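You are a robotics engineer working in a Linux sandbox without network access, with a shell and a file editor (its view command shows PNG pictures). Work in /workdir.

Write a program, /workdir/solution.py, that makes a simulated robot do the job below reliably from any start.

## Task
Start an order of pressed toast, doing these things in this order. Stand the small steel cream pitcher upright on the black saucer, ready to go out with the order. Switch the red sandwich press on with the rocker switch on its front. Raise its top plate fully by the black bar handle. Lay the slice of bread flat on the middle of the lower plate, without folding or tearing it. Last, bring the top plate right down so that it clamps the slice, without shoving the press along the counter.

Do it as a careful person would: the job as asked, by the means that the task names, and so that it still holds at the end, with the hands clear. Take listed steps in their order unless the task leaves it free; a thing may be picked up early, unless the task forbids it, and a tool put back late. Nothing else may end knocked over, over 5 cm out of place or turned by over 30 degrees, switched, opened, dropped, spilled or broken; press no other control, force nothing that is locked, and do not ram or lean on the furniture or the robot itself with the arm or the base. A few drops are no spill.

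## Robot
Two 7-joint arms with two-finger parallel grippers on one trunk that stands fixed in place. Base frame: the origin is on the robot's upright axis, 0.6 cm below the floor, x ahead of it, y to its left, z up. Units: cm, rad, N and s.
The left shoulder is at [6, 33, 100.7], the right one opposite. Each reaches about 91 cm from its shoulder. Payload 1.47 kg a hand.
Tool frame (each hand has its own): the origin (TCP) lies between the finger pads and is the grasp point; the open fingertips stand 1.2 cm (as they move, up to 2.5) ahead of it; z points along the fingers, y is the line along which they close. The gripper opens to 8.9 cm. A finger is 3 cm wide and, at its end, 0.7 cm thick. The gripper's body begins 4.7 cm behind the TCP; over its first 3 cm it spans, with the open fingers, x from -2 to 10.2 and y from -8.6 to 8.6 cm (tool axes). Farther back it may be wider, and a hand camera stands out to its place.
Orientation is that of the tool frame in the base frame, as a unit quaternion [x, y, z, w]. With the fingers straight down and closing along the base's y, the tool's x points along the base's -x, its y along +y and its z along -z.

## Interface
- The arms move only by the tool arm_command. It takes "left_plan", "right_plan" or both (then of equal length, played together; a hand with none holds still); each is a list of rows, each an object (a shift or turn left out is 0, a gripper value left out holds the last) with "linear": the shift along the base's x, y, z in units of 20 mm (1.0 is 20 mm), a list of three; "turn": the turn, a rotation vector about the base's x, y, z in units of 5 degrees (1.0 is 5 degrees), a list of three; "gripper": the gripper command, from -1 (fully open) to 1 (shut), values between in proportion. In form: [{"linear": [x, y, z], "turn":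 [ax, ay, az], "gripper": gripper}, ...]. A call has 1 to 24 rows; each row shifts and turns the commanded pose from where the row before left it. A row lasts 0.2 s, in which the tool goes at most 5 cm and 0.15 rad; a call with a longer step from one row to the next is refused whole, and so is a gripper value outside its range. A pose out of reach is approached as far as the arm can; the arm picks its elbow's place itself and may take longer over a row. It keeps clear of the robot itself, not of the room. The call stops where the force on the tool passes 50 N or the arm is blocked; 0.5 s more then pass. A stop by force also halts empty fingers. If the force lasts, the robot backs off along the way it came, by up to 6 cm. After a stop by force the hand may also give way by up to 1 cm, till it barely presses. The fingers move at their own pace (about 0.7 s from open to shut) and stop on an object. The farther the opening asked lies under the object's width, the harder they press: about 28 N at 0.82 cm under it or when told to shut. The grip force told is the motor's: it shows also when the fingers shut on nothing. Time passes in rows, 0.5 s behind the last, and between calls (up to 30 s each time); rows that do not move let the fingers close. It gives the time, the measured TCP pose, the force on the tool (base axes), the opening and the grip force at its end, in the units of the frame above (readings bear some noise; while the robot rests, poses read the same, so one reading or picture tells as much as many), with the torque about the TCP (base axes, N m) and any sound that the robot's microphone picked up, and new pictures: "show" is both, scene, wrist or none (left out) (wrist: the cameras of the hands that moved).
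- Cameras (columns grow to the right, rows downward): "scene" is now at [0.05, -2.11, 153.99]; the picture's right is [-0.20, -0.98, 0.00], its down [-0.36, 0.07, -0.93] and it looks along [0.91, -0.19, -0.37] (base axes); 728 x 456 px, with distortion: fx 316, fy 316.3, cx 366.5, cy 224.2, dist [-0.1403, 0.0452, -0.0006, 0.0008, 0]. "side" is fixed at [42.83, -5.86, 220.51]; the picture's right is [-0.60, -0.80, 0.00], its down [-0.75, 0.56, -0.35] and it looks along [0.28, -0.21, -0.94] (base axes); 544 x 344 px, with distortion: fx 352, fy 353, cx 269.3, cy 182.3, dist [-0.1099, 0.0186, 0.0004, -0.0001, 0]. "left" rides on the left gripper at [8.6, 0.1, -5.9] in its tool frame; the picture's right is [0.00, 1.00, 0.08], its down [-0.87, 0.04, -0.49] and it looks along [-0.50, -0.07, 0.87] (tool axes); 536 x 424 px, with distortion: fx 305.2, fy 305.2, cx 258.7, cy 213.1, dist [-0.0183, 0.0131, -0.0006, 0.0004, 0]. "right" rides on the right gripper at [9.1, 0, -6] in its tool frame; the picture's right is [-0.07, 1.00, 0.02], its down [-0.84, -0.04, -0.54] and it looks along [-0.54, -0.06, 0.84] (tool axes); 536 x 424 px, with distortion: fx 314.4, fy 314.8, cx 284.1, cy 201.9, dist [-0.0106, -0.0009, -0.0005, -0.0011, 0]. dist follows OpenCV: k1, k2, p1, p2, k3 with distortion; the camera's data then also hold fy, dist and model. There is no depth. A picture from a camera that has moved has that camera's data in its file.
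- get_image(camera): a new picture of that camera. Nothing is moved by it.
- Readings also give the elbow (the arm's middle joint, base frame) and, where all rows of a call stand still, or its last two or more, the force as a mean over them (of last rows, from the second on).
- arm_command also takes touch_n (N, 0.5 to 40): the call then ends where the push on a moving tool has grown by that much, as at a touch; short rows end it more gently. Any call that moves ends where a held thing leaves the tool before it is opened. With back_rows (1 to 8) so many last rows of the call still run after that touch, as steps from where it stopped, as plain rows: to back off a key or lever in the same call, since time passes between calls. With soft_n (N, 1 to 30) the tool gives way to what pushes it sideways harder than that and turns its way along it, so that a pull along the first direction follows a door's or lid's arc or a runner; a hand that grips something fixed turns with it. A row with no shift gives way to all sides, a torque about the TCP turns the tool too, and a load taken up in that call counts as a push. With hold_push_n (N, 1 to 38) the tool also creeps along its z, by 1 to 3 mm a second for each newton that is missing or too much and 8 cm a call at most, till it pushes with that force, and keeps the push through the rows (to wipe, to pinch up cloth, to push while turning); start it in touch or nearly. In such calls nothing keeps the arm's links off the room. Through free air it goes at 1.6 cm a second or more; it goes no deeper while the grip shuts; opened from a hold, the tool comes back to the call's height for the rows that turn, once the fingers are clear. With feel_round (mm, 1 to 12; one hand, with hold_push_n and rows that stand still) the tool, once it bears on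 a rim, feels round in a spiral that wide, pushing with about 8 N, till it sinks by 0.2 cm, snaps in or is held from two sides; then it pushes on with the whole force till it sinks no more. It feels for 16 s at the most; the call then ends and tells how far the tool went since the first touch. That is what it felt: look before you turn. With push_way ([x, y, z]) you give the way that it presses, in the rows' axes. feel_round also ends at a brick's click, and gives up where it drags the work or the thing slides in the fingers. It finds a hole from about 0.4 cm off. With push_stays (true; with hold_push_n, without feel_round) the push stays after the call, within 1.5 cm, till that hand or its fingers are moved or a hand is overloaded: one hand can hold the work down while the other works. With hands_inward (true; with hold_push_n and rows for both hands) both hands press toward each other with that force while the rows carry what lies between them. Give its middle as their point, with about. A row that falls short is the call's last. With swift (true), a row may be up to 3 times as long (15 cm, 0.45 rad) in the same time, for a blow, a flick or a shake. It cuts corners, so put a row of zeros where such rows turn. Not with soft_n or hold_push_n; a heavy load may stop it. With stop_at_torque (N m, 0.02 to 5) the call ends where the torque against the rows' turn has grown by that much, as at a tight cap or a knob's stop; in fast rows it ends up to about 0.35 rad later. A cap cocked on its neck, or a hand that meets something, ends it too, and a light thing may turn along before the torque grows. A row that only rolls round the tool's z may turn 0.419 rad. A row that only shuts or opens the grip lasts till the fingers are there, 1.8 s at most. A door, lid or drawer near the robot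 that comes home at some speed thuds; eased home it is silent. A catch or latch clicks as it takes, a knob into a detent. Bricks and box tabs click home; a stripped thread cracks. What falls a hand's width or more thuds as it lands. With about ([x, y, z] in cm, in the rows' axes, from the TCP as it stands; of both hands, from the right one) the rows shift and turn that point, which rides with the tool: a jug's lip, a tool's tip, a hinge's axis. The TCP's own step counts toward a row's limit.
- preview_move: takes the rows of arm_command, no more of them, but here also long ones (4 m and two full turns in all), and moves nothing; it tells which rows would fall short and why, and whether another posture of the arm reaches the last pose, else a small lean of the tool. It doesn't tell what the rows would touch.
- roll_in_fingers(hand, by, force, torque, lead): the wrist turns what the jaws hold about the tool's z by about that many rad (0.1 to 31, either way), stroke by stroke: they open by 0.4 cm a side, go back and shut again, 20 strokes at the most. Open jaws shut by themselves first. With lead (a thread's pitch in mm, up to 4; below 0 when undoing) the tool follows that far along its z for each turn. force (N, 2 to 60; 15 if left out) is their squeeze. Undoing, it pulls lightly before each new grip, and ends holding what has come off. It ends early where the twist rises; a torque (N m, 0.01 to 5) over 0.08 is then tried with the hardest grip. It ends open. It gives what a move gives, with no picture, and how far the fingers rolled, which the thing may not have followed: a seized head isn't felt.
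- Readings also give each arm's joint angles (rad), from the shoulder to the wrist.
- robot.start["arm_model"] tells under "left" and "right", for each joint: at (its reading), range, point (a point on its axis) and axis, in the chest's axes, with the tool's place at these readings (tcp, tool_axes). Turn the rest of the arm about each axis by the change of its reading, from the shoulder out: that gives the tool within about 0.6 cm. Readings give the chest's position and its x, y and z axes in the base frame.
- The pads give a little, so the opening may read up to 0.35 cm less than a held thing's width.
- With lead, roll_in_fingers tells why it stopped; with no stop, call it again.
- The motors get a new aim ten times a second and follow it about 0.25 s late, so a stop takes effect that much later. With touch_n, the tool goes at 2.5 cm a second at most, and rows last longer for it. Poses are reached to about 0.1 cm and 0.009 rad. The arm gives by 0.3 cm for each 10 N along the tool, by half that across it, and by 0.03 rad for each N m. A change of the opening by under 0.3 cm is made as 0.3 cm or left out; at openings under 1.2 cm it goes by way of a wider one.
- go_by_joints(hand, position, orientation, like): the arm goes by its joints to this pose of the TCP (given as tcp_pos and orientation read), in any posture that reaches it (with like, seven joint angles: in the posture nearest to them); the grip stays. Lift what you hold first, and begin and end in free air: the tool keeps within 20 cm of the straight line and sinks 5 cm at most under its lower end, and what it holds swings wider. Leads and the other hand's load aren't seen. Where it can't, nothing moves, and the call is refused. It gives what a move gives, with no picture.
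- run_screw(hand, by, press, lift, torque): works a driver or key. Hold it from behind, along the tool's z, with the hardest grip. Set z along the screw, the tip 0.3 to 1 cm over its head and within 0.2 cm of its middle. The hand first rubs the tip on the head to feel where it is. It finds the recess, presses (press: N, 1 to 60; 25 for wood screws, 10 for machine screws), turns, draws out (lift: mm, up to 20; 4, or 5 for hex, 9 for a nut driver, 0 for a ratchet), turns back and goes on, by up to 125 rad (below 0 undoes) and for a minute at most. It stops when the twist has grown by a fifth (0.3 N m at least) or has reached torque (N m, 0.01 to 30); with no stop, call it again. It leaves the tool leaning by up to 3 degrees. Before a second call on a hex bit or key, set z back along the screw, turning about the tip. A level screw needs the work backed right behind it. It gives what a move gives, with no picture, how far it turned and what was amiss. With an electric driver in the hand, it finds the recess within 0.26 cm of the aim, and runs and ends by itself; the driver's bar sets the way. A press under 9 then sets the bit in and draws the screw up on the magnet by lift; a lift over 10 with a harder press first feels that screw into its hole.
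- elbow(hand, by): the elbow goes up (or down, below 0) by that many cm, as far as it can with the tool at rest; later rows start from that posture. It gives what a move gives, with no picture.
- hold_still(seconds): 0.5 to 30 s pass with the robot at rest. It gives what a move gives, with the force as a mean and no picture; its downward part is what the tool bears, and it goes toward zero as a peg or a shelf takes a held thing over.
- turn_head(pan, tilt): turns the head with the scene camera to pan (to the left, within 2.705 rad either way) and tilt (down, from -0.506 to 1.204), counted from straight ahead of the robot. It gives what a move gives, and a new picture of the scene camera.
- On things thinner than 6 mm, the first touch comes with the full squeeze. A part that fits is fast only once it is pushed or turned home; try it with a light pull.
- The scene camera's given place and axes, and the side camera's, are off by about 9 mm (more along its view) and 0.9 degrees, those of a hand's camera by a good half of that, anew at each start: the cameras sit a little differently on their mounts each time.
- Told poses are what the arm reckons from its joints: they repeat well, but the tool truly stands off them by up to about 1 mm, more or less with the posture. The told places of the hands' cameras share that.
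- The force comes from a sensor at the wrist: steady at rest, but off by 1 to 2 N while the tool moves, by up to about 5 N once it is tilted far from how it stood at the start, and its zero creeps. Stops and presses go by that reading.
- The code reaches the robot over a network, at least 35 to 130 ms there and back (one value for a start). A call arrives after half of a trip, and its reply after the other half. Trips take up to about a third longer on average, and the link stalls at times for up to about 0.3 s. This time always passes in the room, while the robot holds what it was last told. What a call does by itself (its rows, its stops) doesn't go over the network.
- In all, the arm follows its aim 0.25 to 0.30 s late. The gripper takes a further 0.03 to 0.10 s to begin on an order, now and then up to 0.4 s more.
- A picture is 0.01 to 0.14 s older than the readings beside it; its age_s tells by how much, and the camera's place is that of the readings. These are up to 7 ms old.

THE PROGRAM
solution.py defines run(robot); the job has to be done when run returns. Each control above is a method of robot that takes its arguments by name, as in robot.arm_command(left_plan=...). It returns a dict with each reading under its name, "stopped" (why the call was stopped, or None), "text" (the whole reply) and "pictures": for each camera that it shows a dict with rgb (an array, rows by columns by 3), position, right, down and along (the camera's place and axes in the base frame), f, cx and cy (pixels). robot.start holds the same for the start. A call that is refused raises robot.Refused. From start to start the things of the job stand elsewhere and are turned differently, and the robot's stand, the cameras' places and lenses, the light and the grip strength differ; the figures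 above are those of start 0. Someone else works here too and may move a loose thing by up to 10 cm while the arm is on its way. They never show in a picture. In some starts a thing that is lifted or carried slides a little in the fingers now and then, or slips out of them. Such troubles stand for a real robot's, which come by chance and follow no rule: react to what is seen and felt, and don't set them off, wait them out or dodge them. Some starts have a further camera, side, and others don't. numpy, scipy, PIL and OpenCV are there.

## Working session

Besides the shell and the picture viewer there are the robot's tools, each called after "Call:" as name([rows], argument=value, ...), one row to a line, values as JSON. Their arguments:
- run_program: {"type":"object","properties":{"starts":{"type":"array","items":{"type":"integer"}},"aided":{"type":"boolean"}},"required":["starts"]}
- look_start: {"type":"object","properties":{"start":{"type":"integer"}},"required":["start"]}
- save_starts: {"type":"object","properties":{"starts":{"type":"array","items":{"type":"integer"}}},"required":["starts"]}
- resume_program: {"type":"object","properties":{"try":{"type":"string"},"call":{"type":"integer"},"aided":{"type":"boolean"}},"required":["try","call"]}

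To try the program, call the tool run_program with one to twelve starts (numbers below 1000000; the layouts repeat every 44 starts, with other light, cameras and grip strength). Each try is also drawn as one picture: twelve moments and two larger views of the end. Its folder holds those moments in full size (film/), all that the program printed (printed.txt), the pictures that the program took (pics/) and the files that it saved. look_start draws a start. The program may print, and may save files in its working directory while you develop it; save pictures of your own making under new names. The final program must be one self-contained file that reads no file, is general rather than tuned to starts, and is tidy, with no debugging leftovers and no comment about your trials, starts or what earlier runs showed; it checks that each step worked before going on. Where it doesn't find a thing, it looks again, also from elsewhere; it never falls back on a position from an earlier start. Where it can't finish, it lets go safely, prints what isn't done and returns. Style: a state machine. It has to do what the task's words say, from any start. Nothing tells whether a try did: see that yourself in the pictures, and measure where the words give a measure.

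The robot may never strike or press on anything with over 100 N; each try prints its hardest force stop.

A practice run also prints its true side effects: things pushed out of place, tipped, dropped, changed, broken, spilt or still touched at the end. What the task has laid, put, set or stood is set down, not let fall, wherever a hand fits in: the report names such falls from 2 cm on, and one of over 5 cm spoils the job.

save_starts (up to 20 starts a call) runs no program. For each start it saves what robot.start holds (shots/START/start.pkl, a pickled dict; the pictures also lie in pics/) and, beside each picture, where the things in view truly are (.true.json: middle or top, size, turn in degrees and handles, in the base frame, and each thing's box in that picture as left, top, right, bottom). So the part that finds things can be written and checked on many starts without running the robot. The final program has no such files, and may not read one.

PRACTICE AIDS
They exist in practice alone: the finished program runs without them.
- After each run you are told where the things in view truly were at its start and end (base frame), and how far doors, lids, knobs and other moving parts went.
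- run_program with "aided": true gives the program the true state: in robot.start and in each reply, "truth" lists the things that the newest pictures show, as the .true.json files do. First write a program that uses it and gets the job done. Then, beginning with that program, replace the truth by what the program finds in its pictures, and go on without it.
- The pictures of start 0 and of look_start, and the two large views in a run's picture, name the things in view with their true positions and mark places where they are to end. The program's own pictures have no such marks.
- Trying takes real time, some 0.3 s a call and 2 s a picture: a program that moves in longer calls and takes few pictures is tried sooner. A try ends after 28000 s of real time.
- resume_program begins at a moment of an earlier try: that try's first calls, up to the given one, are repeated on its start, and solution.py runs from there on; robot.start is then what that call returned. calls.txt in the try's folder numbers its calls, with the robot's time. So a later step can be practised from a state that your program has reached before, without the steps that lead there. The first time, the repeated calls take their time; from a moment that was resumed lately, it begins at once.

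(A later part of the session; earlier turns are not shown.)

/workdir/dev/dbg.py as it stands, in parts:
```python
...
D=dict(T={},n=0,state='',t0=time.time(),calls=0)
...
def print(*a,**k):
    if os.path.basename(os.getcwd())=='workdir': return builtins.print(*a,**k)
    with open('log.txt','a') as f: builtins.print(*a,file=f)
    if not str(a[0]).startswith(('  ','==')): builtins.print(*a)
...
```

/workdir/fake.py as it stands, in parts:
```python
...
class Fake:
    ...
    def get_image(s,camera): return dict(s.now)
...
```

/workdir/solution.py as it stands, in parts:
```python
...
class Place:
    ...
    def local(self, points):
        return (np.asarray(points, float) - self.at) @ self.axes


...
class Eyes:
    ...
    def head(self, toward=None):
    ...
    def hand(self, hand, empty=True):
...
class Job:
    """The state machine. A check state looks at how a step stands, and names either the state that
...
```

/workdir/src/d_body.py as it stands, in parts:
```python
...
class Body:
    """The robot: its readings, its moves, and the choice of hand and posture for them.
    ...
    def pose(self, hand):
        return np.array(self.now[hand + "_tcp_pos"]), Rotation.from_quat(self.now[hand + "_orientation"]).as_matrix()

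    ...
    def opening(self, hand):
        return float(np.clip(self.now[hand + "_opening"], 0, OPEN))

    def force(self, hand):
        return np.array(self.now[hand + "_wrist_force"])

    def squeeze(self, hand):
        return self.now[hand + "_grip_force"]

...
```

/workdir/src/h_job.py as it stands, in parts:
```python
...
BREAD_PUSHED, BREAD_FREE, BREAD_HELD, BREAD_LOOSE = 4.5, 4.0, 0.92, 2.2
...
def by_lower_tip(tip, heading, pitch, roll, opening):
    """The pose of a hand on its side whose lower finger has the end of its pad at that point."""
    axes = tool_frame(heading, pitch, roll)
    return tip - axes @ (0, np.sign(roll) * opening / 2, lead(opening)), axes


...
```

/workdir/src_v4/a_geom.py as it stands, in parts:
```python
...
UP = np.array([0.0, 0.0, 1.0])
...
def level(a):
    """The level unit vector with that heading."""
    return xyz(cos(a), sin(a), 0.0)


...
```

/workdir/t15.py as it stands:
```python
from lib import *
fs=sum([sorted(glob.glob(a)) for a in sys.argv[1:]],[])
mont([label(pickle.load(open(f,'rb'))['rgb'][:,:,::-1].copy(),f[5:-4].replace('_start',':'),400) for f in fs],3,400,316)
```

```bash
cd /workdir; cp solution.py final_v1.py; cat > dev/x_lay.py <<'EOF'
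_gl=Body.glide
def glide(s,hand,poses,*a,**k):
    r=_gl(s,hand,poses,*a,**k)
    if D['state']=='lay_slice' and D.get('pin'):
        job=D['job']; st=D['state']; D['state']='g%03d'%D['calls']; job.eyes.hand(hand,False); job.eyes.head(); D['state']=st
        t=D['T'].get('slice of bread'); C=job.kitchen.counter; p,R=s.pose(hand)
        print('   G',D['calls'],'tcp',C.local(p).round(1),'w',s.opening(hand),'g',s.squeeze(hand),'F',(s.force(hand)@C.axes).round(1),'mid',C.local(t['centre']).round(1),'corners',C.local(np.array(t['corners']))[:,[0,2]].round(1).ravel())
    return r
Body.glide=glide
_pi=Job.pinch
def pinch(self,*a):
    D['pin']=True; _pi(self,*a); print('   pinched',self.body.opening(a[0]),self.body.squeeze(a[0]))
Job.pinch=pinch
_ls=Job.lay_slice
def lay_slice(self):
    try: r=_ls(self)
    finally: D['pin']=False
    raise SystemExit
Job.lay_slice=lay_slice
_r2=run
def run(robot):
    try: _r2(robot)
    except SystemExit: pass
EOF
./mk.sh dev/x_lay.py; grep -n "def glide" -A36 src/d_body.py | grep -v DBG; grep -n "def grip" -A8 src/d_body.py; for r in 048_start200 049_start235; do grep -B4 -A2 "lay_slice: " runs/$r/log.txt | cut -c1-170; done
```

```text
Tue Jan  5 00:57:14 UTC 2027
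47:    def glide(self, hand, poses, step=3.0, swing=0.12, opening=None, lag=1.5, **options):
48-        """Goes through the poses in rows of at most that step and swing; tells why it stopped, if it did."""
49-        way = [self.aim[hand]]
50-        for pose in poses:
51-            way += between(way[-1], pose, step, swing)
52-        rows = [{"linear": ((b[0] - a[0]) / 2).tolist(), "turn": (np.degrees(rotvec(b[1] @ a[1].T)) / 5).tolist()}
53-                for a, b in zip(way, way[1:])]
54-        if opening not in (None, self.asked[hand]):
55-            rows[0]["gripper"], self.asked[hand] = float(1 - 2 * opening / OPEN), opening
56-        for first in range(0, len(rows), 24):
57-            part = rows[first:first + 24]
58-            stopped = self.call("arm_command", **{hand + "_plan": part}, **options)["stopped"]
59-            if stopped:
60-                self.aim[hand], self.asked[hand] = self.pose(hand), None
61-                return stopped
62-        self.aim[hand] = way[-1]
63-        if np.linalg.norm(self.aim[hand][0] - self.pose(hand)[0]) > lag:
64-            self.aim[hand] = self.pose(hand)
65-            return "the hand fell short"
66-        if "hold_push_n" in options:
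67-            self.aim[hand] = (self.pose(hand)[0], way[-1][1])
68-        return None
69-
70-    def move(self, hand, poses, **options):
71-        """A glide that has to get to its end."""
72-        stopped = self.glide(hand, poses, **options)
73-        if stopped:
74-            self.give_up(stopped)
75-
76-    def shun(self):
77-        """Other ways are preferred to the chosen one from now on."""
78-        self.shunned += self.chosen
79-        self.chosen = []
80-
81-    def give_up(self, reason):
82-        self.shun()
83-        raise Trouble(reason)
88:    def grip(self, hand, opening):
89-        self.glide(hand, [self.aim[hand]], opening=opening)
90-
91-    def own_parts(self, hand):
92-        """Distance functions of the trunk, the head and the other arm."""
93-        other = HANDS[hand == "left"]
94-        q = self.rest[other] if self.busy == other else self.joints(other)
95-        centres, tcp = self.arms[other].balls(q[None], OPEN)[0][0, HAND_BALLS:], self.arms[other].pose(q[None])[0][0]
96-        shoulder, elbow, wrist = self.arms[other].shoulder, centres[4:6].mean(0), centres[11:13].mean(0)
   found slice <[ 52.72 -25.77  91.93] 45.0> 0.90 [5.85 5.6 ] err [-0.18 -0.47 -0.25] -1.2
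    shut w 0.64 g 4.0 F [0.  0.  0.2] (array([ 0.26, -0.07,  4.8 ]), array([ 2.5 , 51.06,  1.57]))
   stopped: stopped in row 8 (right hand): the held thing left the tool; the commanded pose is now the measured one [array([ 0. ,  0.2, -0.3])]
    lost w 0.87 g 0.3 F [ 0.   0.2 -0.3] (array([ 0.37, -0.19,  4.67]), array([ 8.8 , 51.11,  2.97]))
lay_slice: stopped in row 8 (right hand): the held thing left the tool; the commanded pose is now the measured one
== check_slice call 112 t 206.1 real 405
   chose right 0.4 [(0, 70)] [ 1.7  -0.49 -0.75  2.22 -1.03  1.56  1.97]
    shut w 0.72 g 3.9 F [ 0.4  0.6 -1.3] (array([0.07, 0.01, 5.27]), array([ 2.95, 44.33,  1.39]))
   stopped: stopped in row 5 (right hand): the held thing left the tool; the commanded pose is now the measured one [array([-0.1,  0.4, -1. ])]
    lost w 1.33 g 0.0 F [-0.1  0.4 -1. ] (array([0.1 , 0.98, 5.33]), array([11.3 , 44.28,  4.59]))
    up w 1.33 g 0.0 F [-0.1  0.4 -1. ] (array([0.04, 0.86, 5.31]), array([11.37, 44.35,  4.69]))
lay_slice: stopped in row 5 (right hand): the held thing left the tool; the commanded pose is now the measured one
== check_slice call 124 t 244.8 real 611
    heard: thud 125
```

Call:
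run_program(starts=[443,446,467], aided=true)

```text
start 443: the program ran to its end; ended at 229 s after 159 calls; force stops 0; side effects: none; picture: runs/065_start443/film.png
truly, at the start (base frame, cm): cream pitcher middle [73.7, 6.5, 95.8], turned 91.0 degrees; saucer middle [57.2, 27.3, 92.4], turned 5.0 degrees; sandwich press plate middle [65.4, -20.5, 100.6], turned to -0.0 degrees (shut 0.0, open 100.0); slice of bread middle [57.6, 4.3, 92.0]; sugar pourer middle [33.2, -70.7, 142.2], turned -171.0 degrees; batter cup middle [61.9, 44.2, 96.8], turned -165.0 degrees; sugar pourer middle [42.1, -70.5, 142.2], turned -152.0 degrees; sugar pourer middle [24.7, -71.1, 142.2], turned 147.0 degrees; bowl middle [57.0, -53.5, 93.7], turned -154.0 degrees
truly, at the end (base frame, cm): cream pitcher middle [57.6, 29.2, 96.7], turned 92.0 degrees; saucer middle [57.2, 27.3, 92.4], turned 5.0 degrees; sandwich press switch middle [58.0, -34.5, 94.1], turned to 7.0 degrees (shut -7.0, open 7.0); sandwich press plate middle [83.1, -14.7, 111.9], turned to 100.0 degrees (shut 0.0, open 100.0); slice of bread middle [65.5, -21.0, 97.8]; second sandwich press plate top [66.0, -20.3, 97.1], turned -72.0 degrees; sandwich press middle [67.6, -19.8, 94.7], turned -72.0 degrees; bran flakes box middle [90.0, 27.7, 156.1], turned -88.0 degrees; bran flakes box middle [89.7, 38.2, 156.1], turned -88.0 degrees; oat ring knob middle [78.6, -47.2, 117.8], turned to 0.0 degrees (shut 0.0, open 300.0); soup drawer middle [62.6, 7.2, 76.0], slid to 0.0 (shut 0.0, open 34.0); rice puffs box middle [90.4, 17.2, 156.1], turned -88.0 degrees; bowl middle [57.0, -53.5, 93.7], turned -154.0 degrees
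truly, parts that move: sandwich press plate turns from 0 (shut) to 100 (open) degrees: -0 at the start, -0 to 100 on the way, 100 at the end; oat ring knob turns from 0 (shut) to 300 (open) degrees: 0 at the start, 0 to 0 on the way, 0 at the end; sandwich press switch turns from -7 (shut) to 7 (open) degrees: -7 at the start, -7 to 7 on the way, 7 at the end; soup drawer slides from 0 (shut) to 340 (open) mm: 0 at the start, 0 to 0 on the way, 0 at the end; soup kettle heat dial turns from 210 (shut) to 0 (open) degrees: 210 at the start, 210 to 210 on the way, 210 at the end; sugar pourer lid turns from 0 (shut) to 100 (open) degrees: -0 at the start, -0 to -0 on the way, -0 at the end; sugar pourer lid turns from 0 (shut) to 100 (open) degrees: -0 at the start, -0 to -0 on the way, -0 at the end; cereal drawer slides from 0 (shut) to 340 (open) mm: 0 at the start, 0 to 0 on the way, 0 at the end

start 446: the program ran to its end; ended at 346 s after 216 calls; force stops 0; side effects: none; picture: runs/065_start446/film.png
truly, at the start (base frame, cm): cream pitcher middle [57.0, 18.0, 95.2], turned 91.0 degrees; saucer middle [45.0, 35.7, 91.8], turned -95.0 degrees; sandwich press switch middle [42.3, -20.5, 93.7], turned to -7.0 degrees (shut -7.0, open 7.0); sandwich press plate middle [52.5, -8.4, 100.1], turned to -0.0 degrees (shut 0.0, open 100.0); slice of bread middle [39.3, 16.9, 91.4]; sugar pourer middle [29.1, -55.3, 140.9], turned -150.0 degrees; sugar pourer middle [20.2, -55.8, 140.9], turned -169.0 degrees; oat ring knob middle [64.8, -30.7, 117.2], turned to 0.0 degrees (shut 0.0, open 300.0); bowl middle [49.4, -38.1, 93.1], turned -138.0 degrees; sugar pourer middle [11.7, -56.5, 140.9], turned 149.0 degrees; berry bin lid middle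 [13.0, -64.3, 117.2], turned to -0.0 degrees (shut 0.0, open 85.0); corn flake knob middle [66.2, -50.7, 117.2], turned to 0.0 degrees (shut 0.0, open 300.0); soup kettle heat dial middle [61.7, 18.9, 95.9], turned to 210.0 degrees (shut 210.0, open 0.0); sugar pourer middle [2.6, -57.2, 140.9], turned 179.0 degrees; batter cup middle [43.9, 63.0, 96.2], turned -174.0 degrees; soup kettle lid middle [75.8, 29.2, 123.2], turned -54.0 degrees
truly, at the end (base frame, cm): cream pitcher middle [45.2, 37.1, 96.1], turned 90.0 degrees; saucer middle [45.0, 35.7, 91.8], turned -95.0 degrees; sandwich press plate middle [70.9, -4.0, 111.3], turned to 100.0 degrees (shut 0.0, open 100.0); slice of bread middle [52.3, -6.8, 97.2]; second sandwich press plate top [53.0, -6.8, 96.5], turned -81.0 degrees; sandwich press middle [54.7, -6.5, 94.1], turned -81.0 degrees; soup kettle heat dial middle [61.7, 18.9, 95.9], turned to 210.0 degrees (shut 210.0, open 0.0); oat ring knob middle [64.8, -30.7, 117.2], turned to 0.0 degrees (shut 0.0, open 300.0); bowl middle [49.4, -38.1, 93.1], turned -138.0 degrees; soup drawer middle [46.8, 23.1, 75.4], slid to 0.0 (shut 0.0, open 34.0)
truly, parts that move: sandwich press switch turns from -7 (shut) to 7 (open) degrees: -7 at the start, -7 to 7 on the way, 7 at the end; sandwich press plate turns from 0 (shut) to 100 (open) degrees: -0 at the start, -0 to 100 on the way, 100 at the end; oat ring knob turns from 0 (shut) to 300 (open) degrees: 0 at the start, 0 to 0 on the way, 0 at the end; berry bin lid turns from 0 (shut) to 85 (open) degrees: -0 at the start, -0 to -0 on the way, -0 at the end; corn flake knob turns from 0 (shut) to 300 (open) degrees: 0 at the start, 0 to 0 on the way, 0 at the end; soup kettle heat dial turns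 from 210 (shut) to 0 (open) degrees: 210 at the start, 210 to 210 on the way, 210 at the end; orange bin lid turns from 0 (shut) to 85 (open) degrees: -0 at the start, -0 to -0 on the way, -0 at the end; soup drawer slides from 0 (shut) to 340 (open) mm: 0 at the start, 0 to 0 on the way, 0 at the end

start 467: the program ran to its end; ended at 288 s after 193 calls; force stops 0; side effects: none; picture: runs/065_start467/film.png
truly, at the start (base frame, cm): cream pitcher middle [80.1, 5.5, 95.5], turned 97.0 degrees; saucer middle [70.2, 25.6, 92.1], turned 150.0 degrees; sandwich press switch middle [56.6, -26.0, 94.0], turned to -7.0 degrees (shut -7.0, open 7.0); sandwich press plate middle [69.8, -17.4, 100.4], turned to -0.0 degrees (shut 0.0, open 100.0); slice of bread middle [59.8, 8.1, 91.7]; sugar pourer middle [31.4, -62.2, 141.0], turned -177.0 degrees; sugar pourer middle [22.9, -61.7, 141.0], turned 141.0 degrees; sugar pourer middle [40.3, -63.0, 141.0], turned -158.0 degrees; sugar pourer lid middle [31.4, -62.1, 146.9], turned to -0.0 degrees (shut 0.0, open 100.0); grape bin lid middle [34.3, -70.4, 117.6], turned to -0.0 degrees (shut 0.0, open 85.0); sugar pourer middle [13.8, -61.0, 141.0], turned 170.0 degrees; berry bin lid middle [23.1, -69.6, 117.6], turned to -0.0 degrees (shut 0.0, open 85.0); sugar pourer lid middle [22.9, -61.6, 146.9], turned to -0.0 degrees (shut 0.0, open 100.0); sugar pourer lid middle [40.3, -62.9, 146.9], turned to -0.0 degrees (shut 0.0, open 100.0); bowl middle [55.4, -44.9, 93.4], turned 160.0 degrees; berry jam portion middle [20.9, -69.0, 111.0], turned -169.0 degrees
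truly, at the end (base frame, cm): cream pitcher middle [69.6, 26.9, 96.4], turned 106.0 degrees; saucer middle [70.2, 25.6, 92.1], turned 150.0 degrees; sandwich press switch middle [57.4, -25.2, 93.8], turned to 7.0 degrees (shut -7.0, open 7.0); sandwich press plate middle [88.6, -18.5, 111.6], turned to 100.0 degrees (shut 0.0, open 100.0); slice of bread middle [70.0, -15.9, 97.5]; second sandwich press plate top [70.8, -16.0, 96.9], turned -98.0 degrees; sandwich press middle [72.4, -16.2, 94.4], turned -98.0 degrees; bowl middle [55.4, -44.9, 93.4], turned 160.0 degrees; oat ring knob middle [79.1, -43.8, 117.6], turned to 0.0 degrees (shut 0.0, open 300.0); soup kettle heat dial middle [84.5, 13.3, 96.2], turned to 210.0 degrees (shut 210.0, open 0.0); soup drawer middle [64.9, 12.4, 75.7], slid to 4.1 (shut 0.0, open 34.0)
truly, parts that move: sandwich press switch turns from -7 (shut) to 7 (open) degrees: -7 at the start, -7 to 7 on the way, 7 at the end; sandwich press plate turns from 0 (shut) to 100 (open) degrees: -0 at the start, -0 to 100 on the way, 100 at the end; sugar pourer lid turns from 0 (shut) to 100 (open) degrees: -0 at the start, -0 to -0 on the way, -0 at the end; grape bin lid turns from 0 (shut) to 85 (open) degrees: -0 at the start, -0 to -0 on the way, -0 at the end; berry bin lid turns from 0 (shut) to 85 (open) degrees: -0 at the start, -0 to -0 on the way, -0 at the end; sugar pourer lid turns from 0 (shut) to 100 (open) degrees: -0 at the start, -0 to -0 on the way, -0 at the end; sugar pourer lid turns from 0 (shut) to 100 (open) degrees: -0 at the start, -0 to -0 on the way, -0 at the end; soup kettle heat dial turns from 210 (shut) to 0 (open) degrees: 210 at the start, 210 to 210 on the way, 210 at the end
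```

```bash
cd /workdir; for s in 443 446 467; do echo -- $s; sed -n '/== lay_slice/,$p' runs/065_start$s/log.txt | head -15 | sed 's/  */ /g' | cut -c1-190; done; grep -h "shut w" runs/0[456]*/log.txt | awk '{print $3,$5}' | sort -k2 -n | tr '\n' ';'
```

```text
-- 443
== lay_slice call 101 t 187.8 real 378
 chose right 0.89 [(array([52.63, 4.2 , 93.14]), 2.735405900122158, -90)] [ 0.69 -0.2 0.34 2.34 -1.19 0.76 0.24]
 fingers right [-0.91 0.9 1.23] 0.51
 found slice <[47.73 3.98 91.24] 3.0> 0.92 [5.97 5.43] err [-0.17 0.28 0.06] -0.7
 G 109 tcp [-6.4 42.2 1.3] w 4.05 g 0.0 F [0.3 1.1 1.4] mid [ 2. 41.9 0.6] corners [-3.4 0.3 -3. 0.5 6.7 0.5 6.7 0.8]
 G 112 tcp [-1.8 42. 1.3] w 4.05 g 0.0 F [-0.1 0.7 1.3] mid [ 2.4 41.8 0.7] corners [-3. 0.6 -2.7 0.7 7. 1.1 7.2 0.8]
 G 115 tcp [-1.5 42.1 4.7] w 4.05 g 0.3 F [0.2 1.3 0.9] mid [ 2.8 41.8 1.7] corners [-2.4 3. -2.2 2.7 7.2 1.1 7.5 0.8]
 G 118 tcp [-2.1 42.1 3.2] w 2.15 g 0.3 F [0.4 1. 1.1] mid [ 2.8 41.8 1.4] corners [-2.5 2.2 -2.3 2. 7.3 0.5 7.6 0.8]
 G 121 tcp [-2.1 42.1 3.2] w 1.05 g 2.9 F [0. 1. 1.3] mid [ 2.9 41.8 1.6] corners [-2.4 2.7 -2.2 2.5 7.3 1.1 7.6 0.8]
 G 124 tcp [-2.1 42.1 3.2] w 1.0 g 2.4 F [0.2 0.8 1.3] mid [ 2.9 41.8 1.6] corners [-2.4 2.7 -2.2 2.4 7.3 1.1 7.6 0.8]
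 shut w 1.0 g 2.4 F [0.2 0.8 1.3] (array([-0.3 , 0.15, 5.23]), array([ 2.9 , 41.82, 1.56]))
 pinched 1.0 2.4
 G 128 tcp [ 5. 42. 5.9] w 1.0 g 1.7 F [0. 0.6 1. ] mid [ 9.1 41.8 2.8] corners [ 4.5 5.5 4.6 5.2 13.1 1.1 12.9 1.1]
 G 131 tcp [11.2 42.1 12.1] w 1.0 g 1.7 F [-0.1 0.3 0.5] mid [12.8 41.8 7.2] corners [10.7 11.3 10.7 11.7 14. 3.4 14. 3.5]
 up w 1.0 g 1.7 F [-0.1 0.3 0.5] (array([-0.24, -1.3 , 5.07]), array([12.92, 41.84, 7.16]))
-- 446
== lay_slice call 158 t 301.0 real 631
 POSTURE 16 16 [ 0.58 -0.01 0.94 2.14 -1.07 1.17 0.42] [-0.35 0. 0.35 -0. 0.01 -0. 0. ]
 LED off [-0.35 0. 0.35 -0. 0.01 -0. 0. ]
 chose right 0.29 [(array([37.67, 13.88, 92.6 ]), 3.4819334611263066, -90)] [ 0.58 -0.01 0.94 2.14 -1.07 1.17 0.42]
 fingers right [-0.14 -0.33 1.07] 0.39
 found slice <[32.41 13.67 90.7 ] -89.0> 0.89 [5.71 5.56] err [-0.29 0.17 0.02] -4.0
 G 165 tcp [-6.4 36.1 1.4] w 4.05 g 0.1 F [ 0.6 0.1 -2.2] mid [ 1.8 36. 0.6] corners [-3.5 0.6 -2.6 0.8 6.4 0.3 6.8 0.3]
 G 168 tcp [-1.8 36.1 1.4] w 4.05 g 0.0 F [ 0.8 -0.3 -2.4] mid [ 1.8 36. 0.6] corners [-3.5 0.5 -2.6 0.8 6.4 0.3 6.8 1. ]
 G 171 tcp [-1.4 36.2 4.6] w 4.05 g 0.5 F [ 0.6 0.2 -2.8] mid [ 2.1 36.1 1.6] corners [-2.4 2.8 -2.3 2.1 6.5 1. 7. 0.9]
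 G 174 tcp [-2.1 36.2 3.2] w 2.25 g 0.0 F [ 1. 0. -2.9] mid [ 2. 36.1 1.2] corners [-2.6 2.1 -2.4 1.4 6.5 1. 7. 1. ]
 G 177 tcp [-2.1 36.2 3.2] w 0.99 g 2.7 F [ 0.8 -0.2 -2.5] mid [ 2.1 36.1 1.4] corners [-2.4 2.5 -2.3 1.8 6.5 1. 7.1 1. ]
 G 180 tcp [-2.1 36.2 3.2] w 0.96 g 1.6 F [ 1. -0.2 -2.3] mid [ 2.1 36.1 1.4] corners [-2.5 2.5 -2.3 1.8 6.5 1. 7. 1. ]
 shut w 0.96 g 1.6 F [ 1. -0.1 -2.3] (array([-0.06, -0.26, 4.49]), array([ 2.07, 36.11, 1.4 ]))
 pinched 0.96 1.6
 G 184 tcp [ 5. 36.1 5.9] w 0.96 g 1.3 F [ 0.7 0.2 -2.3] mid [ 8.4 36.1 2.9] corners [ 4.1 4.8 4.3 4.7 12.1 1.1 12.8 0.9]
-- 467
== lay_slice call 136 t 240.8 real 473
 chose right 0.7 [(array([58.52, 7.89, 92.98]), -3.752831860420199, -90)] [ 0.22 0.16 0.87 2.01 -1.29 1. 0.3 ]
 fingers right [-1.86 -0.25 1.45] 0.39
 found slice <[53.8 8.32 91.08] 85.0> 0.92 [5.72 5.63] err [-0. -0.08 0.1 ] -0.7
 G 143 tcp [-6.4 40.3 1.3] w 4.22 g 0.1 F [-0.1 -0.9 -1.4] mid [ 2. 40.5 0.5] corners [-2.5 0.6 -3.1 0.4 6.7 0.6 6.4 1. ]
 G 146 tcp [-1.8 40.4 1.4] w 4.22 g 0.0 F [-0.3 -0.9 -1.8] mid [ 2. 40.5 0.5] corners [-2.5 0.5 -3.1 0.4 6.7 0.6 6.4 1. ]
 G 149 tcp [-1.4 40.3 4.7] w 4.22 g 0.5 F [-0.4 -0.9 -1.9] mid [ 2.3 40.5 1.5] corners [-2. 1.8 -2.6 2.5 6.9 0.6 6.6 1. ]
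 G 152 tcp [-2.1 40.3 3.2] w 2.24 g 0.1 F [-0.2 -1. -1.9] mid [ 2.3 40.5 1.2] corners [-2.3 1.5 -2.7 2. 6.9 0.6 6.6 1. ]
 G 155 tcp [-2. 40.3 3.2] w 0.92 g 2.0 F [-0.3 -0.9 -1.9] mid [ 2.4 40.5 1.3] corners [-2.2 1.9 -2.5 2.4 6.9 0.6 6.6 1. ]
 G 158 tcp [-2. 40.3 3.2] w 0.92 g 2.2 F [-0.3 -0.9 -1.8] mid [ 2.4 40.5 1.3] corners [-2.2 1.9 -2.5 2.3 6.9 0.6 6.6 1. ]
 shut w 0.92 g 2.2 F [-0.4 -0.9 -1.8] (array([ 0.15, -0.24, 4.83]), array([ 2.41, 40.47, 1.32]))
 pinched 0.92 2.2
 G 162 tcp [ 5. 40.4 5.9] w 0.92 g 1.9 F [-0. -0.8 -1.1] mid [ 8.7 40.5 2.7] corners [ 4.6 4.3 4.4 4.6 13.2 0.8 12.5 1. ]
 G 165 tcp [11.2 40.3 11.5] w 0.92 g 1.8 F [ 0.5 -0.5 -1.1] mid [12.8 40.4 6.8] corners [10.8 10.2 10.4 10.7 13.8 4.4 14.1 3.3]
 up w 0.92 g 1.8 F [ 0.5 -0.5 -1.1] (array([ 0.11, -1.24, 4.82]), array([12.84, 40.45, 6.82]))
0.93 1.2;0.92 1.3;0.87 1.5;0.97 1.5;0.96 1.6;0.97 1.6;0.97 1.6;0.94 1.7;0.97 1.7;0.88 1.8;0.91 1.8;0.96 1.8;0.97 1.8;1.01 1.8;0.87 1.9;0.88 1.9;0.96 1.9;0.97 1.9;0.91 2.0;0.92 2.0;0.92 2.0;0.96 2.0;0.97 2.0;0.91 2.1;0.92 2.1;0.95 2.1;0.95 2.1;0.96 2.1;0.97 2.1;0.97 2.1;1.01 2.1;0.87 2.2;0.91 2.2;0.92 2.2;0.95 2.2;0.96 2.2;1.01 2.2;0.91 2.3;0.91 2.3;0.93 2.3;0.94 2.3;0.96 2.3;0.96 2.3;0.96 2.3;1.01 2.3;0.92 2.4;0.93 2.4;0.95 2.4;0.95 2.4;0.96 2.4;0.96 2.4;0.97 2.4;0.99 2.4;1.0 2.4;0.91 2.5;0.92 2.5;0.92 2.5;0.92 2.5;0.88 2.6;0.92 2.6;0.97 2.6;0.91 2.7;0.95 2.7;0.95 2.7;0.96 2.7;0.96 2.7;0.92 2.8;0.97 2.8;0.92 2.9;0.97 2.9;0.8 3.0;0.92 3.1;0.68 3.4;0.71 3.6;0.66 3.7;0.68 3.7;0.66 3.8;0.69 3.8;0.66 3.9;0.68 3.9;0.72 3.9;0.73 3.9;0.64 4.0;0.68 4.0;0.71 4.0;0.71 4.0;0.75 4.1;0.72 4.2;0.62 4.7;0.64 4.7;0.65 5.1;0.68 5.1;0.44 7.6;
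```

```bash
cd /workdir; cat > solution.py <<'EOF'
import numpy as np
def run(robot):
    s=robot.start
    print({k:s.get(k) for k in ('t','stopped','right_tcp_pos','right_opening','right_grip_force','right_wrist_force')})
    for cam in ("right","scene"):
        r = robot.get_image(camera=cam)
        print([(x["centre"], x.get("corners")) for x in r["truth"] if "bread" in x["name"]],r.get('right_opening'),r.get('right_grip_force'))
EOF
```

```text
(no output)
```

Call:
resume_program(try="064_start446", call=181, aided=true)

```text
start 446: the program ran to its end; ended at 334 s after 2 calls; force stops 0; side effects: bread is still touched; bread doesn't lie flat; picture: runs/066_start446/film.png
truly, at the start (base frame, cm): cream pitcher middle [57.0, 18.0, 95.2], turned 91.0 degrees; saucer middle [45.0, 35.7, 91.8], turned -95.0 degrees; sandwich press switch middle [42.3, -20.5, 93.7], turned to -7.0 degrees (shut -7.0, open 7.0); sandwich press plate middle [52.5, -8.4, 100.1], turned to -0.0 degrees (shut 0.0, open 100.0); slice of bread middle [39.3, 16.9, 91.4]; sugar pourer middle [29.1, -55.3, 140.9], turned -150.0 degrees; sugar pourer middle [20.2, -55.8, 140.9], turned -169.0 degrees; oat ring knob middle [64.8, -30.7, 117.2], turned to 0.0 degrees (shut 0.0, open 300.0); bowl middle [49.4, -38.1, 93.1], turned -138.0 degrees; sugar pourer middle [11.7, -56.5, 140.9], turned 149.0 degrees; berry bin lid middle [13.0, -64.3, 117.2], turned to -0.0 degrees (shut 0.0, open 85.0); corn flake knob middle [66.2, -50.7, 117.2], turned to 0.0 degrees (shut 0.0, open 300.0); soup kettle heat dial middle [61.7, 18.9, 95.9], turned to 210.0 degrees (shut 210.0, open 0.0); sugar pourer middle [2.6, -57.2, 140.9], turned 179.0 degrees; batter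 cup middle [43.9, 63.0, 96.2], turned -174.0 degrees; soup kettle lid middle [75.8, 29.2, 123.2], turned -54.0 degrees
truly, at the end (base frame, cm): cream pitcher middle [45.5, 37.2, 96.1], turned 83.0 degrees; saucer middle [45.0, 35.7, 91.8], turned -95.0 degrees; sandwich press switch middle [43.1, -19.7, 93.4], turned to 7.0 degrees (shut -7.0, open 7.0); sandwich press plate middle [71.0, -4.0, 111.3], turned to 100.0 degrees (shut 0.0, open 100.0); slice of bread middle [37.3, 13.9, 93.1]; second sandwich press plate top [53.2, -6.9, 96.5], turned -81.0 degrees; soup drawer middle [46.8, 23.1, 75.4], slid to 0.0 (shut 0.0, open 34.0); soup kettle heat dial middle [61.7, 18.9, 95.9], turned to 210.0 degrees (shut 210.0, open 0.0); sandwich press middle [54.9, -6.6, 94.1], turned -81.0 degrees
truly, parts that move: sandwich press switch turns from -7 (shut) to 7 (open) degrees: -7 at the start, -7 to 7 on the way, 7 at the end; sandwich press plate turns from 0 (shut) to 100 (open) degrees: -0 at the start, -0 to 100 on the way, 100 at the end; oat ring knob turns from 0 (shut) to 300 (open) degrees: 0 at the start, 0 to 0 on the way, 0 at the end; berry bin lid turns from 0 (shut) to 85 (open) degrees: -0 at the start, -0 to -0 on the way, -0 at the end; corn flake knob turns from 0 (shut) to 300 (open) degrees: 0 at the start, 0 to 0 on the way, 0 at the end; soup kettle heat dial turns from 210 (shut) to 0 (open) degrees: 210 at the start, 210 to 210 on the way, 210 at the end; orange bin lid turns from 0 (shut) to 85 (open) degrees: -0 at the start, -0 to -0 on the way, -0 at the end; soup drawer slides from 0 (shut) to 340 (open) mm: 0 at the start, 0 to 0 on the way, 0 at the end
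{'t': 333.5, 'stopped': 'stopped in row 6 (right hand): the held thing left the tool; the commanded pose is now the measured one', 'right_tcp_pos': [33.62, 13.6, 95.78], 'right_opening': 1.2, 'right_grip_force': 0.1, 'right_wrist_force': [0.8, 0.1, -2.3]}
[([37.2, 13.9, 93.0], [[32.5, 18.3, 94.9], [33.3, 8.5, 94.2], [41.8, 9.0, 91.7], [41.4, 18.8, 91.6]])] None None
[([37.2, 13.9, 93.0], [[32.5, 18.3, 94.9], [33.3, 8.5, 94.2], [41.8, 9.0, 91.6], [41.4, 18.8, 91.6]])] None None
```

Call:
resume_program(try="064_start446", call=184, aided=true)

```text
start 446: the program ran to its end; ended at 339 s after 2 calls; force stops 0; side effects: bread is still touched; bread doesn't lie flat; picture: runs/067_start446/film.png
truly, at the start (base frame, cm): cream pitcher middle [57.0, 18.0, 95.2], turned 91.0 degrees; saucer middle [45.0, 35.7, 91.8], turned -95.0 degrees; sandwich press switch middle [42.3, -20.5, 93.7], turned to -7.0 degrees (shut -7.0, open 7.0); sandwich press plate middle [52.5, -8.4, 100.1], turned to -0.0 degrees (shut 0.0, open 100.0); slice of bread middle [39.3, 16.9, 91.4]; sugar pourer middle [29.1, -55.3, 140.9], turned -150.0 degrees; sugar pourer middle [20.2, -55.8, 140.9], turned -169.0 degrees; oat ring knob middle [64.8, -30.7, 117.2], turned to 0.0 degrees (shut 0.0, open 300.0); bowl middle [49.4, -38.1, 93.1], turned -138.0 degrees; sugar pourer middle [11.7, -56.5, 140.9], turned 149.0 degrees; berry bin lid middle [13.0, -64.3, 117.2], turned to -0.0 degrees (shut 0.0, open 85.0); corn flake knob middle [66.2, -50.7, 117.2], turned to 0.0 degrees (shut 0.0, open 300.0); soup kettle heat dial middle [61.7, 18.9, 95.9], turned to 210.0 degrees (shut 210.0, open 0.0); sugar pourer middle [2.6, -57.2, 140.9], turned 179.0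 degrees; batter cup middle [43.9, 63.0, 96.2], turned -174.0 degrees; soup kettle lid middle [75.8, 29.2, 123.2], turned -54.0 degrees
truly, at the end (base frame, cm): cream pitcher middle [45.5, 37.2, 96.1], turned 83.0 degrees; saucer middle [45.0, 35.7, 91.8], turned -95.0 degrees; sandwich press switch middle [43.1, -19.7, 93.4], turned to 7.0 degrees (shut -7.0, open 7.0); sandwich press plate middle [71.0, -4.0, 111.3], turned to 100.0 degrees (shut 0.0, open 100.0); slice of bread middle [36.9, 14.3, 91.6]; second sandwich press plate top [53.2, -6.9, 96.5], turned -81.0 degrees; soup drawer middle [46.8, 23.1, 75.4], slid to 0.0 (shut 0.0, open 34.0); sandwich press middle [54.9, -6.6, 94.1], turned -81.0 degrees; soup kettle heat dial middle [61.7, 18.9, 95.9], turned to 210.0 degrees (shut 210.0, open 0.0)
truly, parts that move: sandwich press switch turns from -7 (shut) to 7 (open) degrees: -7 at the start, -7 to 7 on the way, 7 at the end; sandwich press plate turns from 0 (shut) to 100 (open) degrees: -0 at the start, -0 to 100 on the way, 100 at the end; oat ring knob turns from 0 (shut) to 300 (open) degrees: 0 at the start, 0 to 0 on the way, 0 at the end; berry bin lid turns from 0 (shut) to 85 (open) degrees: -0 at the start, -0 to -0 on the way, -0 at the end; corn flake knob turns from 0 (shut) to 300 (open) degrees: 0 at the start, 0 to 0 on the way, 0 at the end; soup kettle heat dial turns from 210 (shut) to 0 (open) degrees: 210 at the start, 210 to 210 on the way, 210 at the end; soup drawer slides from 0 (shut) to 340 (open) mm: 0 at the start, 0 to 0 on the way, 0 at the end
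{'t': 338.4, 'stopped': None, 'right_tcp_pos': [31.42, 13.45, 95.25], 'right_opening': 2.19, 'right_grip_force': 0.1, 'right_wrist_force': [0.6, 0.1, -1.8]}
[([36.9, 14.3, 91.6], [[31.1, 17.7, 92.7], [33.5, 8.3, 91.9], [42.2, 9.9, 91.0], [41.1, 19.6, 91.0]])] None None
[([36.9, 14.3, 91.6], [[31.1, 17.7, 92.7], [33.5, 8.3, 91.9], [42.2, 9.9, 91.0], [41.1, 19.6, 91.0]])] None None
```

```bash
cd /workdir; python - <<'EOF'
import cv2,glob,numpy as np
rows=[]
for r in ('066','067'):
    fs=sorted(glob.glob(f'runs/{r}_start446/pics/*.png'))[-2:]; print(fs)
    ims=[cv2.imread(f) for f in fs]
    ims[1]=cv2.resize(ims[1][230:442,170:438],(536,424),interpolation=cv2.INTER_CUBIC)
    rows.append(np.hstack(ims))
cv2.imwrite('pics/m.png',np.vstack(rows))
EOF
```

```text
['runs/066_start446/pics/219_right.png', 'runs/066_start446/pics/220_scene.png']
['runs/067_start446/pics/223_right.png', 'runs/067_start446/pics/224_scene.png']
```

View /workdir/pics/m.png

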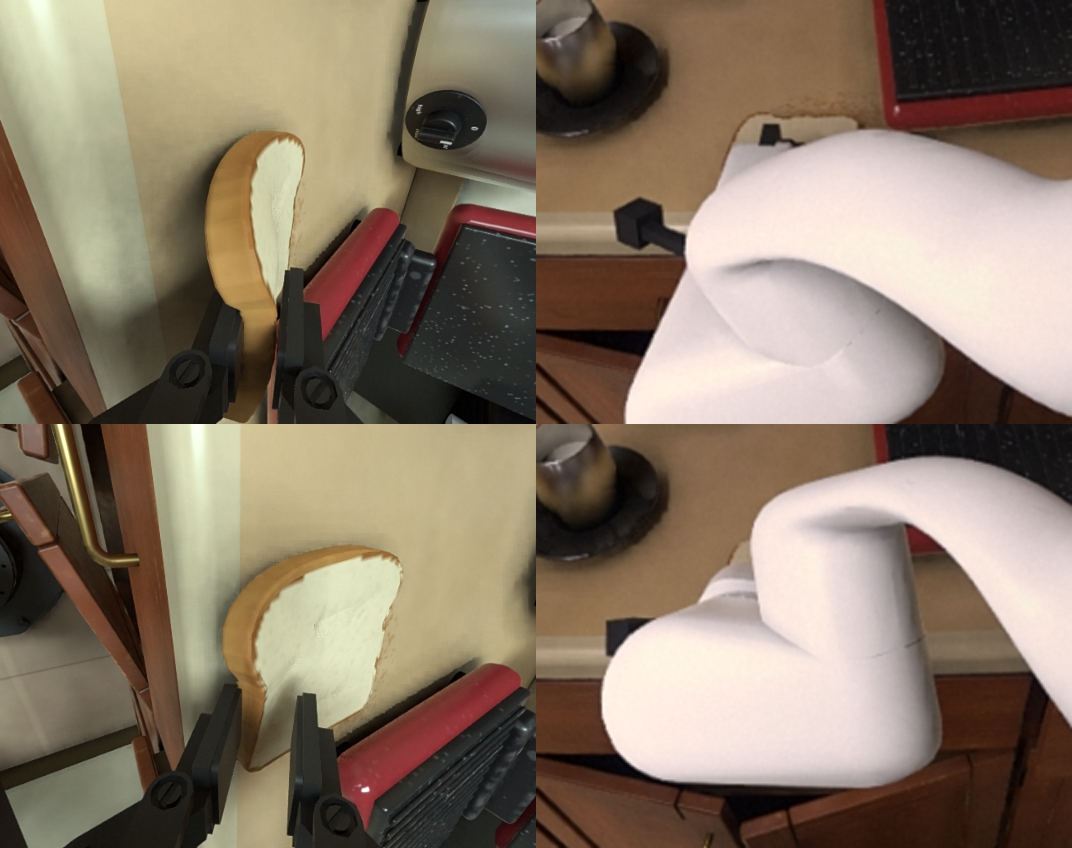

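Call:
resume_program(try="064_start446", call=185, aided=true)

```text
start 446: the program ran to its end; ended at 340 s after 2 calls; force stops 0; side effects: bread on the floor; bread is still touched; bread was dropped, not set down; bread doesn't lie flat; picture: runs/068_start446/film.png
truly, at the start (base frame, cm): cream pitcher middle [57.0, 18.0, 95.2], turned 91.0 degrees; saucer middle [45.0, 35.7, 91.8], turned -95.0 degrees; sandwich press switch middle [42.3, -20.5, 93.7], turned to -7.0 degrees (shut -7.0, open 7.0); sandwich press plate middle [52.5, -8.4, 100.1], turned to -0.0 degrees (shut 0.0, open 100.0); slice of bread middle [39.3, 16.9, 91.4]; sugar pourer middle [29.1, -55.3, 140.9], turned -150.0 degrees; sugar pourer middle [20.2, -55.8, 140.9], turned -169.0 degrees; oat ring knob middle [64.8, -30.7, 117.2], turned to 0.0 degrees (shut 0.0, open 300.0); bowl middle [49.4, -38.1, 93.1], turned -138.0 degrees; sugar pourer middle [11.7, -56.5, 140.9], turned 149.0 degrees; berry bin lid middle [13.0, -64.3, 117.2], turned to -0.0 degrees (shut 0.0, open 85.0); corn flake knob middle [66.2, -50.7, 117.2], turned to 0.0 degrees (shut 0.0, open 300.0); soup kettle heat dial middle [61.7, 18.9, 95.9], turned to 210.0 degrees (shut 210.0, open 0.0); sugar pourer middle [2.6, -57.2, 140.9], turned 179.0 degrees; batter cup middle [43.9, 63.0, 96.2], turned -174.0 degrees; soup kettle lid middle [75.8, 29.2, 123.2], turned -54.0 degrees
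truly, at the end (base frame, cm): cream pitcher middle [45.5, 37.2, 96.1], turned 83.0 degrees; saucer middle [45.0, 35.7, 91.8], turned -95.0 degrees; sandwich press switch middle [43.1, -19.7, 93.4], turned to 7.0 degrees (shut -7.0, open 7.0); sandwich press plate middle [71.0, -4.0, 111.3], turned to 100.0 degrees (shut 0.0, open 100.0); slice of bread middle [7.2, 13.6, 11.8]; second sandwich press plate top [53.2, -6.9, 96.5], turned -81.0 degrees; sandwich press middle [54.9, -6.6, 94.1], turned -81.0 degrees; soup kettle heat dial middle [61.7, 18.9, 95.9], turned to 210.0 degrees (shut 210.0, open 0.0); soup drawer middle [46.8, 23.1, 75.4], slid to 0.0 (shut 0.0, open 34.0)
truly, parts that move: sandwich press switch turns from -7 (shut) to 7 (open) degrees: -7 at the start, -7 to 7 on the way, 7 at the end; sandwich press plate turns from 0 (shut) to 100 (open) degrees: -0 at the start, -0 to 100 on the way, 100 at the end; oat ring knob turns from 0 (shut) to 300 (open) degrees: 0 at the start, 0 to 0 on the way, 0 at the end; berry bin lid turns from 0 (shut) to 85 (open) degrees: -0 at the start, -0 to -0 on the way, -0 at the end; corn flake knob turns from 0 (shut) to 300 (open) degrees: 0 at the start, 0 to 0 on the way, 0 at the end; soup kettle heat dial turns from 210 (shut) to 0 (open) degrees: 210 at the start, 210 to 210 on the way, 210 at the end; soup drawer slides from 0 (shut) to 340 (open) mm: 0 at the start, 0 to 0 on the way, 0 at the end
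{'t': 340.1, 'stopped': None, 'right_tcp_pos': [29.46, 13.3, 103.3], 'right_opening': 2.19, 'right_grip_force': 0.1, 'right_wrist_force': [0.4, 0.3, -1.3]}
[([17.3, 14.7, 58.8], [[13.7, 17.9, 61.7], [15.3, 9.6, 54.9], [23.0, 11.7, 58.4], [19.7, 20.5, 60.6]])] None None
[([10.3, 14.1, 29.0], [[5.7, 17.6, 27.3], [14.4, 8.6, 28.8], [15.2, 9.6, 29.2], [7.6, 20.0, 30.4]])] None None
```

```bash
cd /workdir; python - <<'EOF'
import cv2,glob,numpy as np
fs=sorted(glob.glob(f'runs/068_start446/pics/*.png'))[-2:]; print(fs)
ims=[cv2.imread(f) for f in fs]
ims[1]=cv2.resize(ims[1][230:442,170:438],(536,424),interpolation=cv2.INTER_CUBIC)
ims.append(cv2.imread('runs/064_start446/pics/225_right.png'))
cv2.imwrite('pics/m.png',np.hstack(ims))
EOF
```

```text
['runs/068_start446/pics/224_right.png', 'runs/068_start446/pics/225_scene.png']
```

View /workdir/pics/m.png

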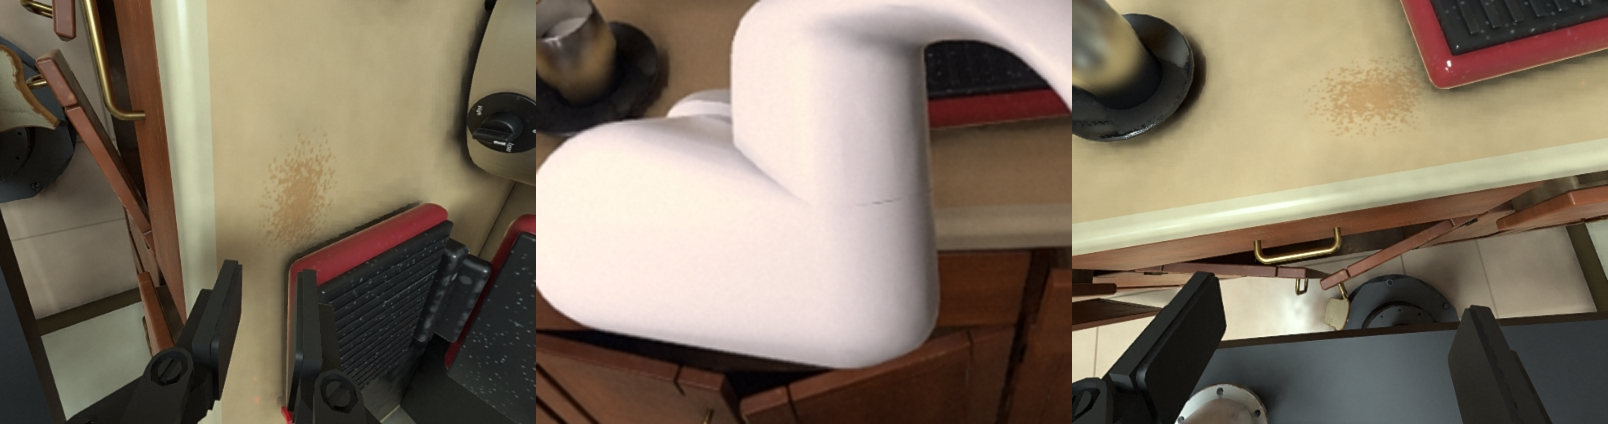

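```bash
cd /workdir; grep -l "== centre_slice" runs/*/log.txt | tr '\n' ' '; echo; grep -l "== lower_plate" runs/0[4-6]*/log.txt | wc -l; sed -n '/    def lay_slice/,/    def centre_slice/p' src/h_job.py | grep -n DBG | cut -c1-160; cat > dev/x_rel.py <<'EOF'
def lay_slice(self):
    body,hand=self.body,'right'; body.aim[hand]=body.pose(hand); body.asked[hand]=None
    C=self.kitchen.counter
    def rep(tag):
        D['state']=tag; self.eyes.hand(hand,False); t=D['T'].get('slice of bread'); p,R=body.pose(hand)
        print('   G',tag,'tcp',C.local(p).round(1),'pitch',round(np.degrees(np.arcsin(-R[2,2]))),'w',body.opening(hand),'g',body.squeeze(hand),'mid',C.local(t['centre']).round(1),'corners',C.local(np.array(t['corners']))[:,[0,2]].round(1).ravel())
    tip,heading,roll=np.array([37.67,13.7,92.6]),3.48,-90
    for back,up,pitch,opening in STYLE:
        body.glide(hand,[by_lower_tip(tip - back * level(heading) + up * UP, heading, pitch, roll, opening)],step=0.7,opening=opening if opening>1 else None); rep('b%d_%d'%(back,pitch))
    raise SystemExit
Job.lay_slice=lay_slice
STYLE=((0, 0, 39, BREAD_HELD), (0, 0, 39, BREAD_LOOSE), (3, 0, 52, BREAD_LOOSE),(4.2, 0, 66, BREAD_LOOSE),(5.5, 0, 80, BREAD_LOOSE), (7.5, 8, 80, BREAD_LOOSE))
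_r2=run
def run(robot):
    try: _r2(robot)
    except SystemExit: pass
EOF
cp runs/065_start446/s158.pkl resume.pkl; ./mk.sh dev/x_rel.py
```

```text
runs/012_start6/log.txt runs/018_start0/log.txt runs/019_start7/log.txt runs/022_start16/log.txt runs/022_start5/log.txt runs/022_start7/log.txt runs/029_start6/log.txt runs/034_start44/log.txt 
85
7:        found('slice',seen) #DBG
13:            if k==6: peek(self,hand,'up') #DBG
35:            peek(self,hand,'shut') #DBG
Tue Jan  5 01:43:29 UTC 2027
```

Call:
resume_program(try="064_start446", call=181, aided=true)

```text
start 446: the program ran to its end; ended at 344 s after 12 calls; force stops 0; side effects: none; picture: runs/069_start446/film.png
truly, at the start (base frame, cm): cream pitcher middle [57.0, 18.0, 95.2], turned 91.0 degrees; saucer middle [45.0, 35.7, 91.8], turned -95.0 degrees; sandwich press switch middle [42.3, -20.5, 93.7], turned to -7.0 degrees (shut -7.0, open 7.0); sandwich press plate middle [52.5, -8.4, 100.1], turned to -0.0 degrees (shut 0.0, open 100.0); slice of bread middle [39.3, 16.9, 91.4]; sugar pourer middle [29.1, -55.3, 140.9], turned -150.0 degrees; sugar pourer middle [20.2, -55.8, 140.9], turned -169.0 degrees; oat ring knob middle [64.8, -30.7, 117.2], turned to 0.0 degrees (shut 0.0, open 300.0); bowl middle [49.4, -38.1, 93.1], turned -138.0 degrees; sugar pourer middle [11.7, -56.5, 140.9], turned 149.0 degrees; berry bin lid middle [13.0, -64.3, 117.2], turned to -0.0 degrees (shut 0.0, open 85.0); corn flake knob middle [66.2, -50.7, 117.2], turned to 0.0 degrees (shut 0.0, open 300.0); soup kettle heat dial middle [61.7, 18.9, 95.9], turned to 210.0 degrees (shut 210.0, open 0.0); sugar pourer middle [2.6, -57.2, 140.9], turned 179.0 degrees; batter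 cup middle [43.9, 63.0, 96.2], turned -174.0 degrees; soup kettle lid middle [75.8, 29.2, 123.2], turned -54.0 degrees
truly, at the end (base frame, cm): cream pitcher middle [45.5, 37.2, 96.1], turned 83.0 degrees; saucer middle [45.0, 35.7, 91.8], turned -95.0 degrees; sandwich press switch middle [43.1, -19.7, 93.4], turned to 7.0 degrees (shut -7.0, open 7.0); sandwich press plate middle [71.0, -4.0, 111.3], turned to 100.0 degrees (shut 0.0, open 100.0); slice of bread middle [39.4, 13.9, 91.4]; second sandwich press plate top [53.2, -6.9, 96.5], turned -81.0 degrees; soup kettle heat dial middle [61.7, 18.9, 95.9], turned to 210.0 degrees (shut 210.0, open 0.0); sandwich press middle [54.9, -6.6, 94.1], turned -81.0 degrees; soup drawer middle [46.8, 23.1, 75.4], slid to 0.0 (shut 0.0, open 34.0)
truly, parts that move: sandwich press switch turns from -7 (shut) to 7 (open) degrees: -7 at the start, -7 to 7 on the way, 7 at the end; sandwich press plate turns from 0 (shut) to 100 (open) degrees: -0 at the start, -0 to 100 on the way, 100 at the end; oat ring knob turns from 0 (shut) to 300 (open) degrees: 0 at the start, 0 to 0 on the way, 0 at the end; berry bin lid turns from 0 (shut) to 85 (open) degrees: -0 at the start, -0 to -0 on the way, -0 at the end; corn flake knob turns from 0 (shut) to 300 (open) degrees: 0 at the start, 0 to 0 on the way, 0 at the end; soup kettle heat dial turns from 210 (shut) to 0 (open) degrees: 210 at the start, 210 to 210 on the way, 210 at the end; soup drawer slides from 0 (shut) to 340 (open) mm: 0 at the start, 0 to 0 on the way, 0 at the end
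```

```bash
cd /workdir; sed 's/  */ /g' runs/069_start446/log.txt | cut -c1-200; python t15.py 'runs/069_start446/v*' >/dev/null
```

```text
== lay_slice call 158 t 333.5 real 22
 G b0_39 tcp [ 5.1 36. 3.9] pitch 39 w 0.87 g 1.7 mid [ 8.8 36. 1.5] corners [ 4.1 2.7 4.5 2.5 13.2 1. 13.5 1. ]
 G b0_39 tcp [ 5.5 35.9 4.3] pitch 39 w 2.19 g 0.3 mid [ 8.8 36. 1.5] corners [ 4.1 2.7 4.5 2.4 13.2 1. 13.5 1. ]
 G b3_52 tcp [ 3.1 35.9 4.6] pitch 52 w 2.19 g 0.1 mid [ 8.5 36. 0.7] corners [ 3.7 0.7 4.2 1.1 13.1 1. 13.4 0.3]
 G b4_66 tcp [ 2.5 36. 4.7] pitch 66 w 2.19 g 0.0 mid [ 8.5 36. 0.7] corners [ 3.7 0.7 4.2 1.1 13.1 1. 13.4 1. ]
 G b5_80 tcp [ 1.9 35.9 4.6] pitch 80 w 2.19 g 0.1 mid [ 8.5 36. 0.7] corners [ 3.7 0.7 4.2 1.1 13.1 1. 13.4 1. ]
 G b7_80 tcp [-0.2 35.9 12.7] pitch 80 w 2.19 g 0.1 mid [ 8.5 36. 0.7] corners [ 3.7 0.7 4.2 1.1 13.1 1. 13.4 1. ]
```

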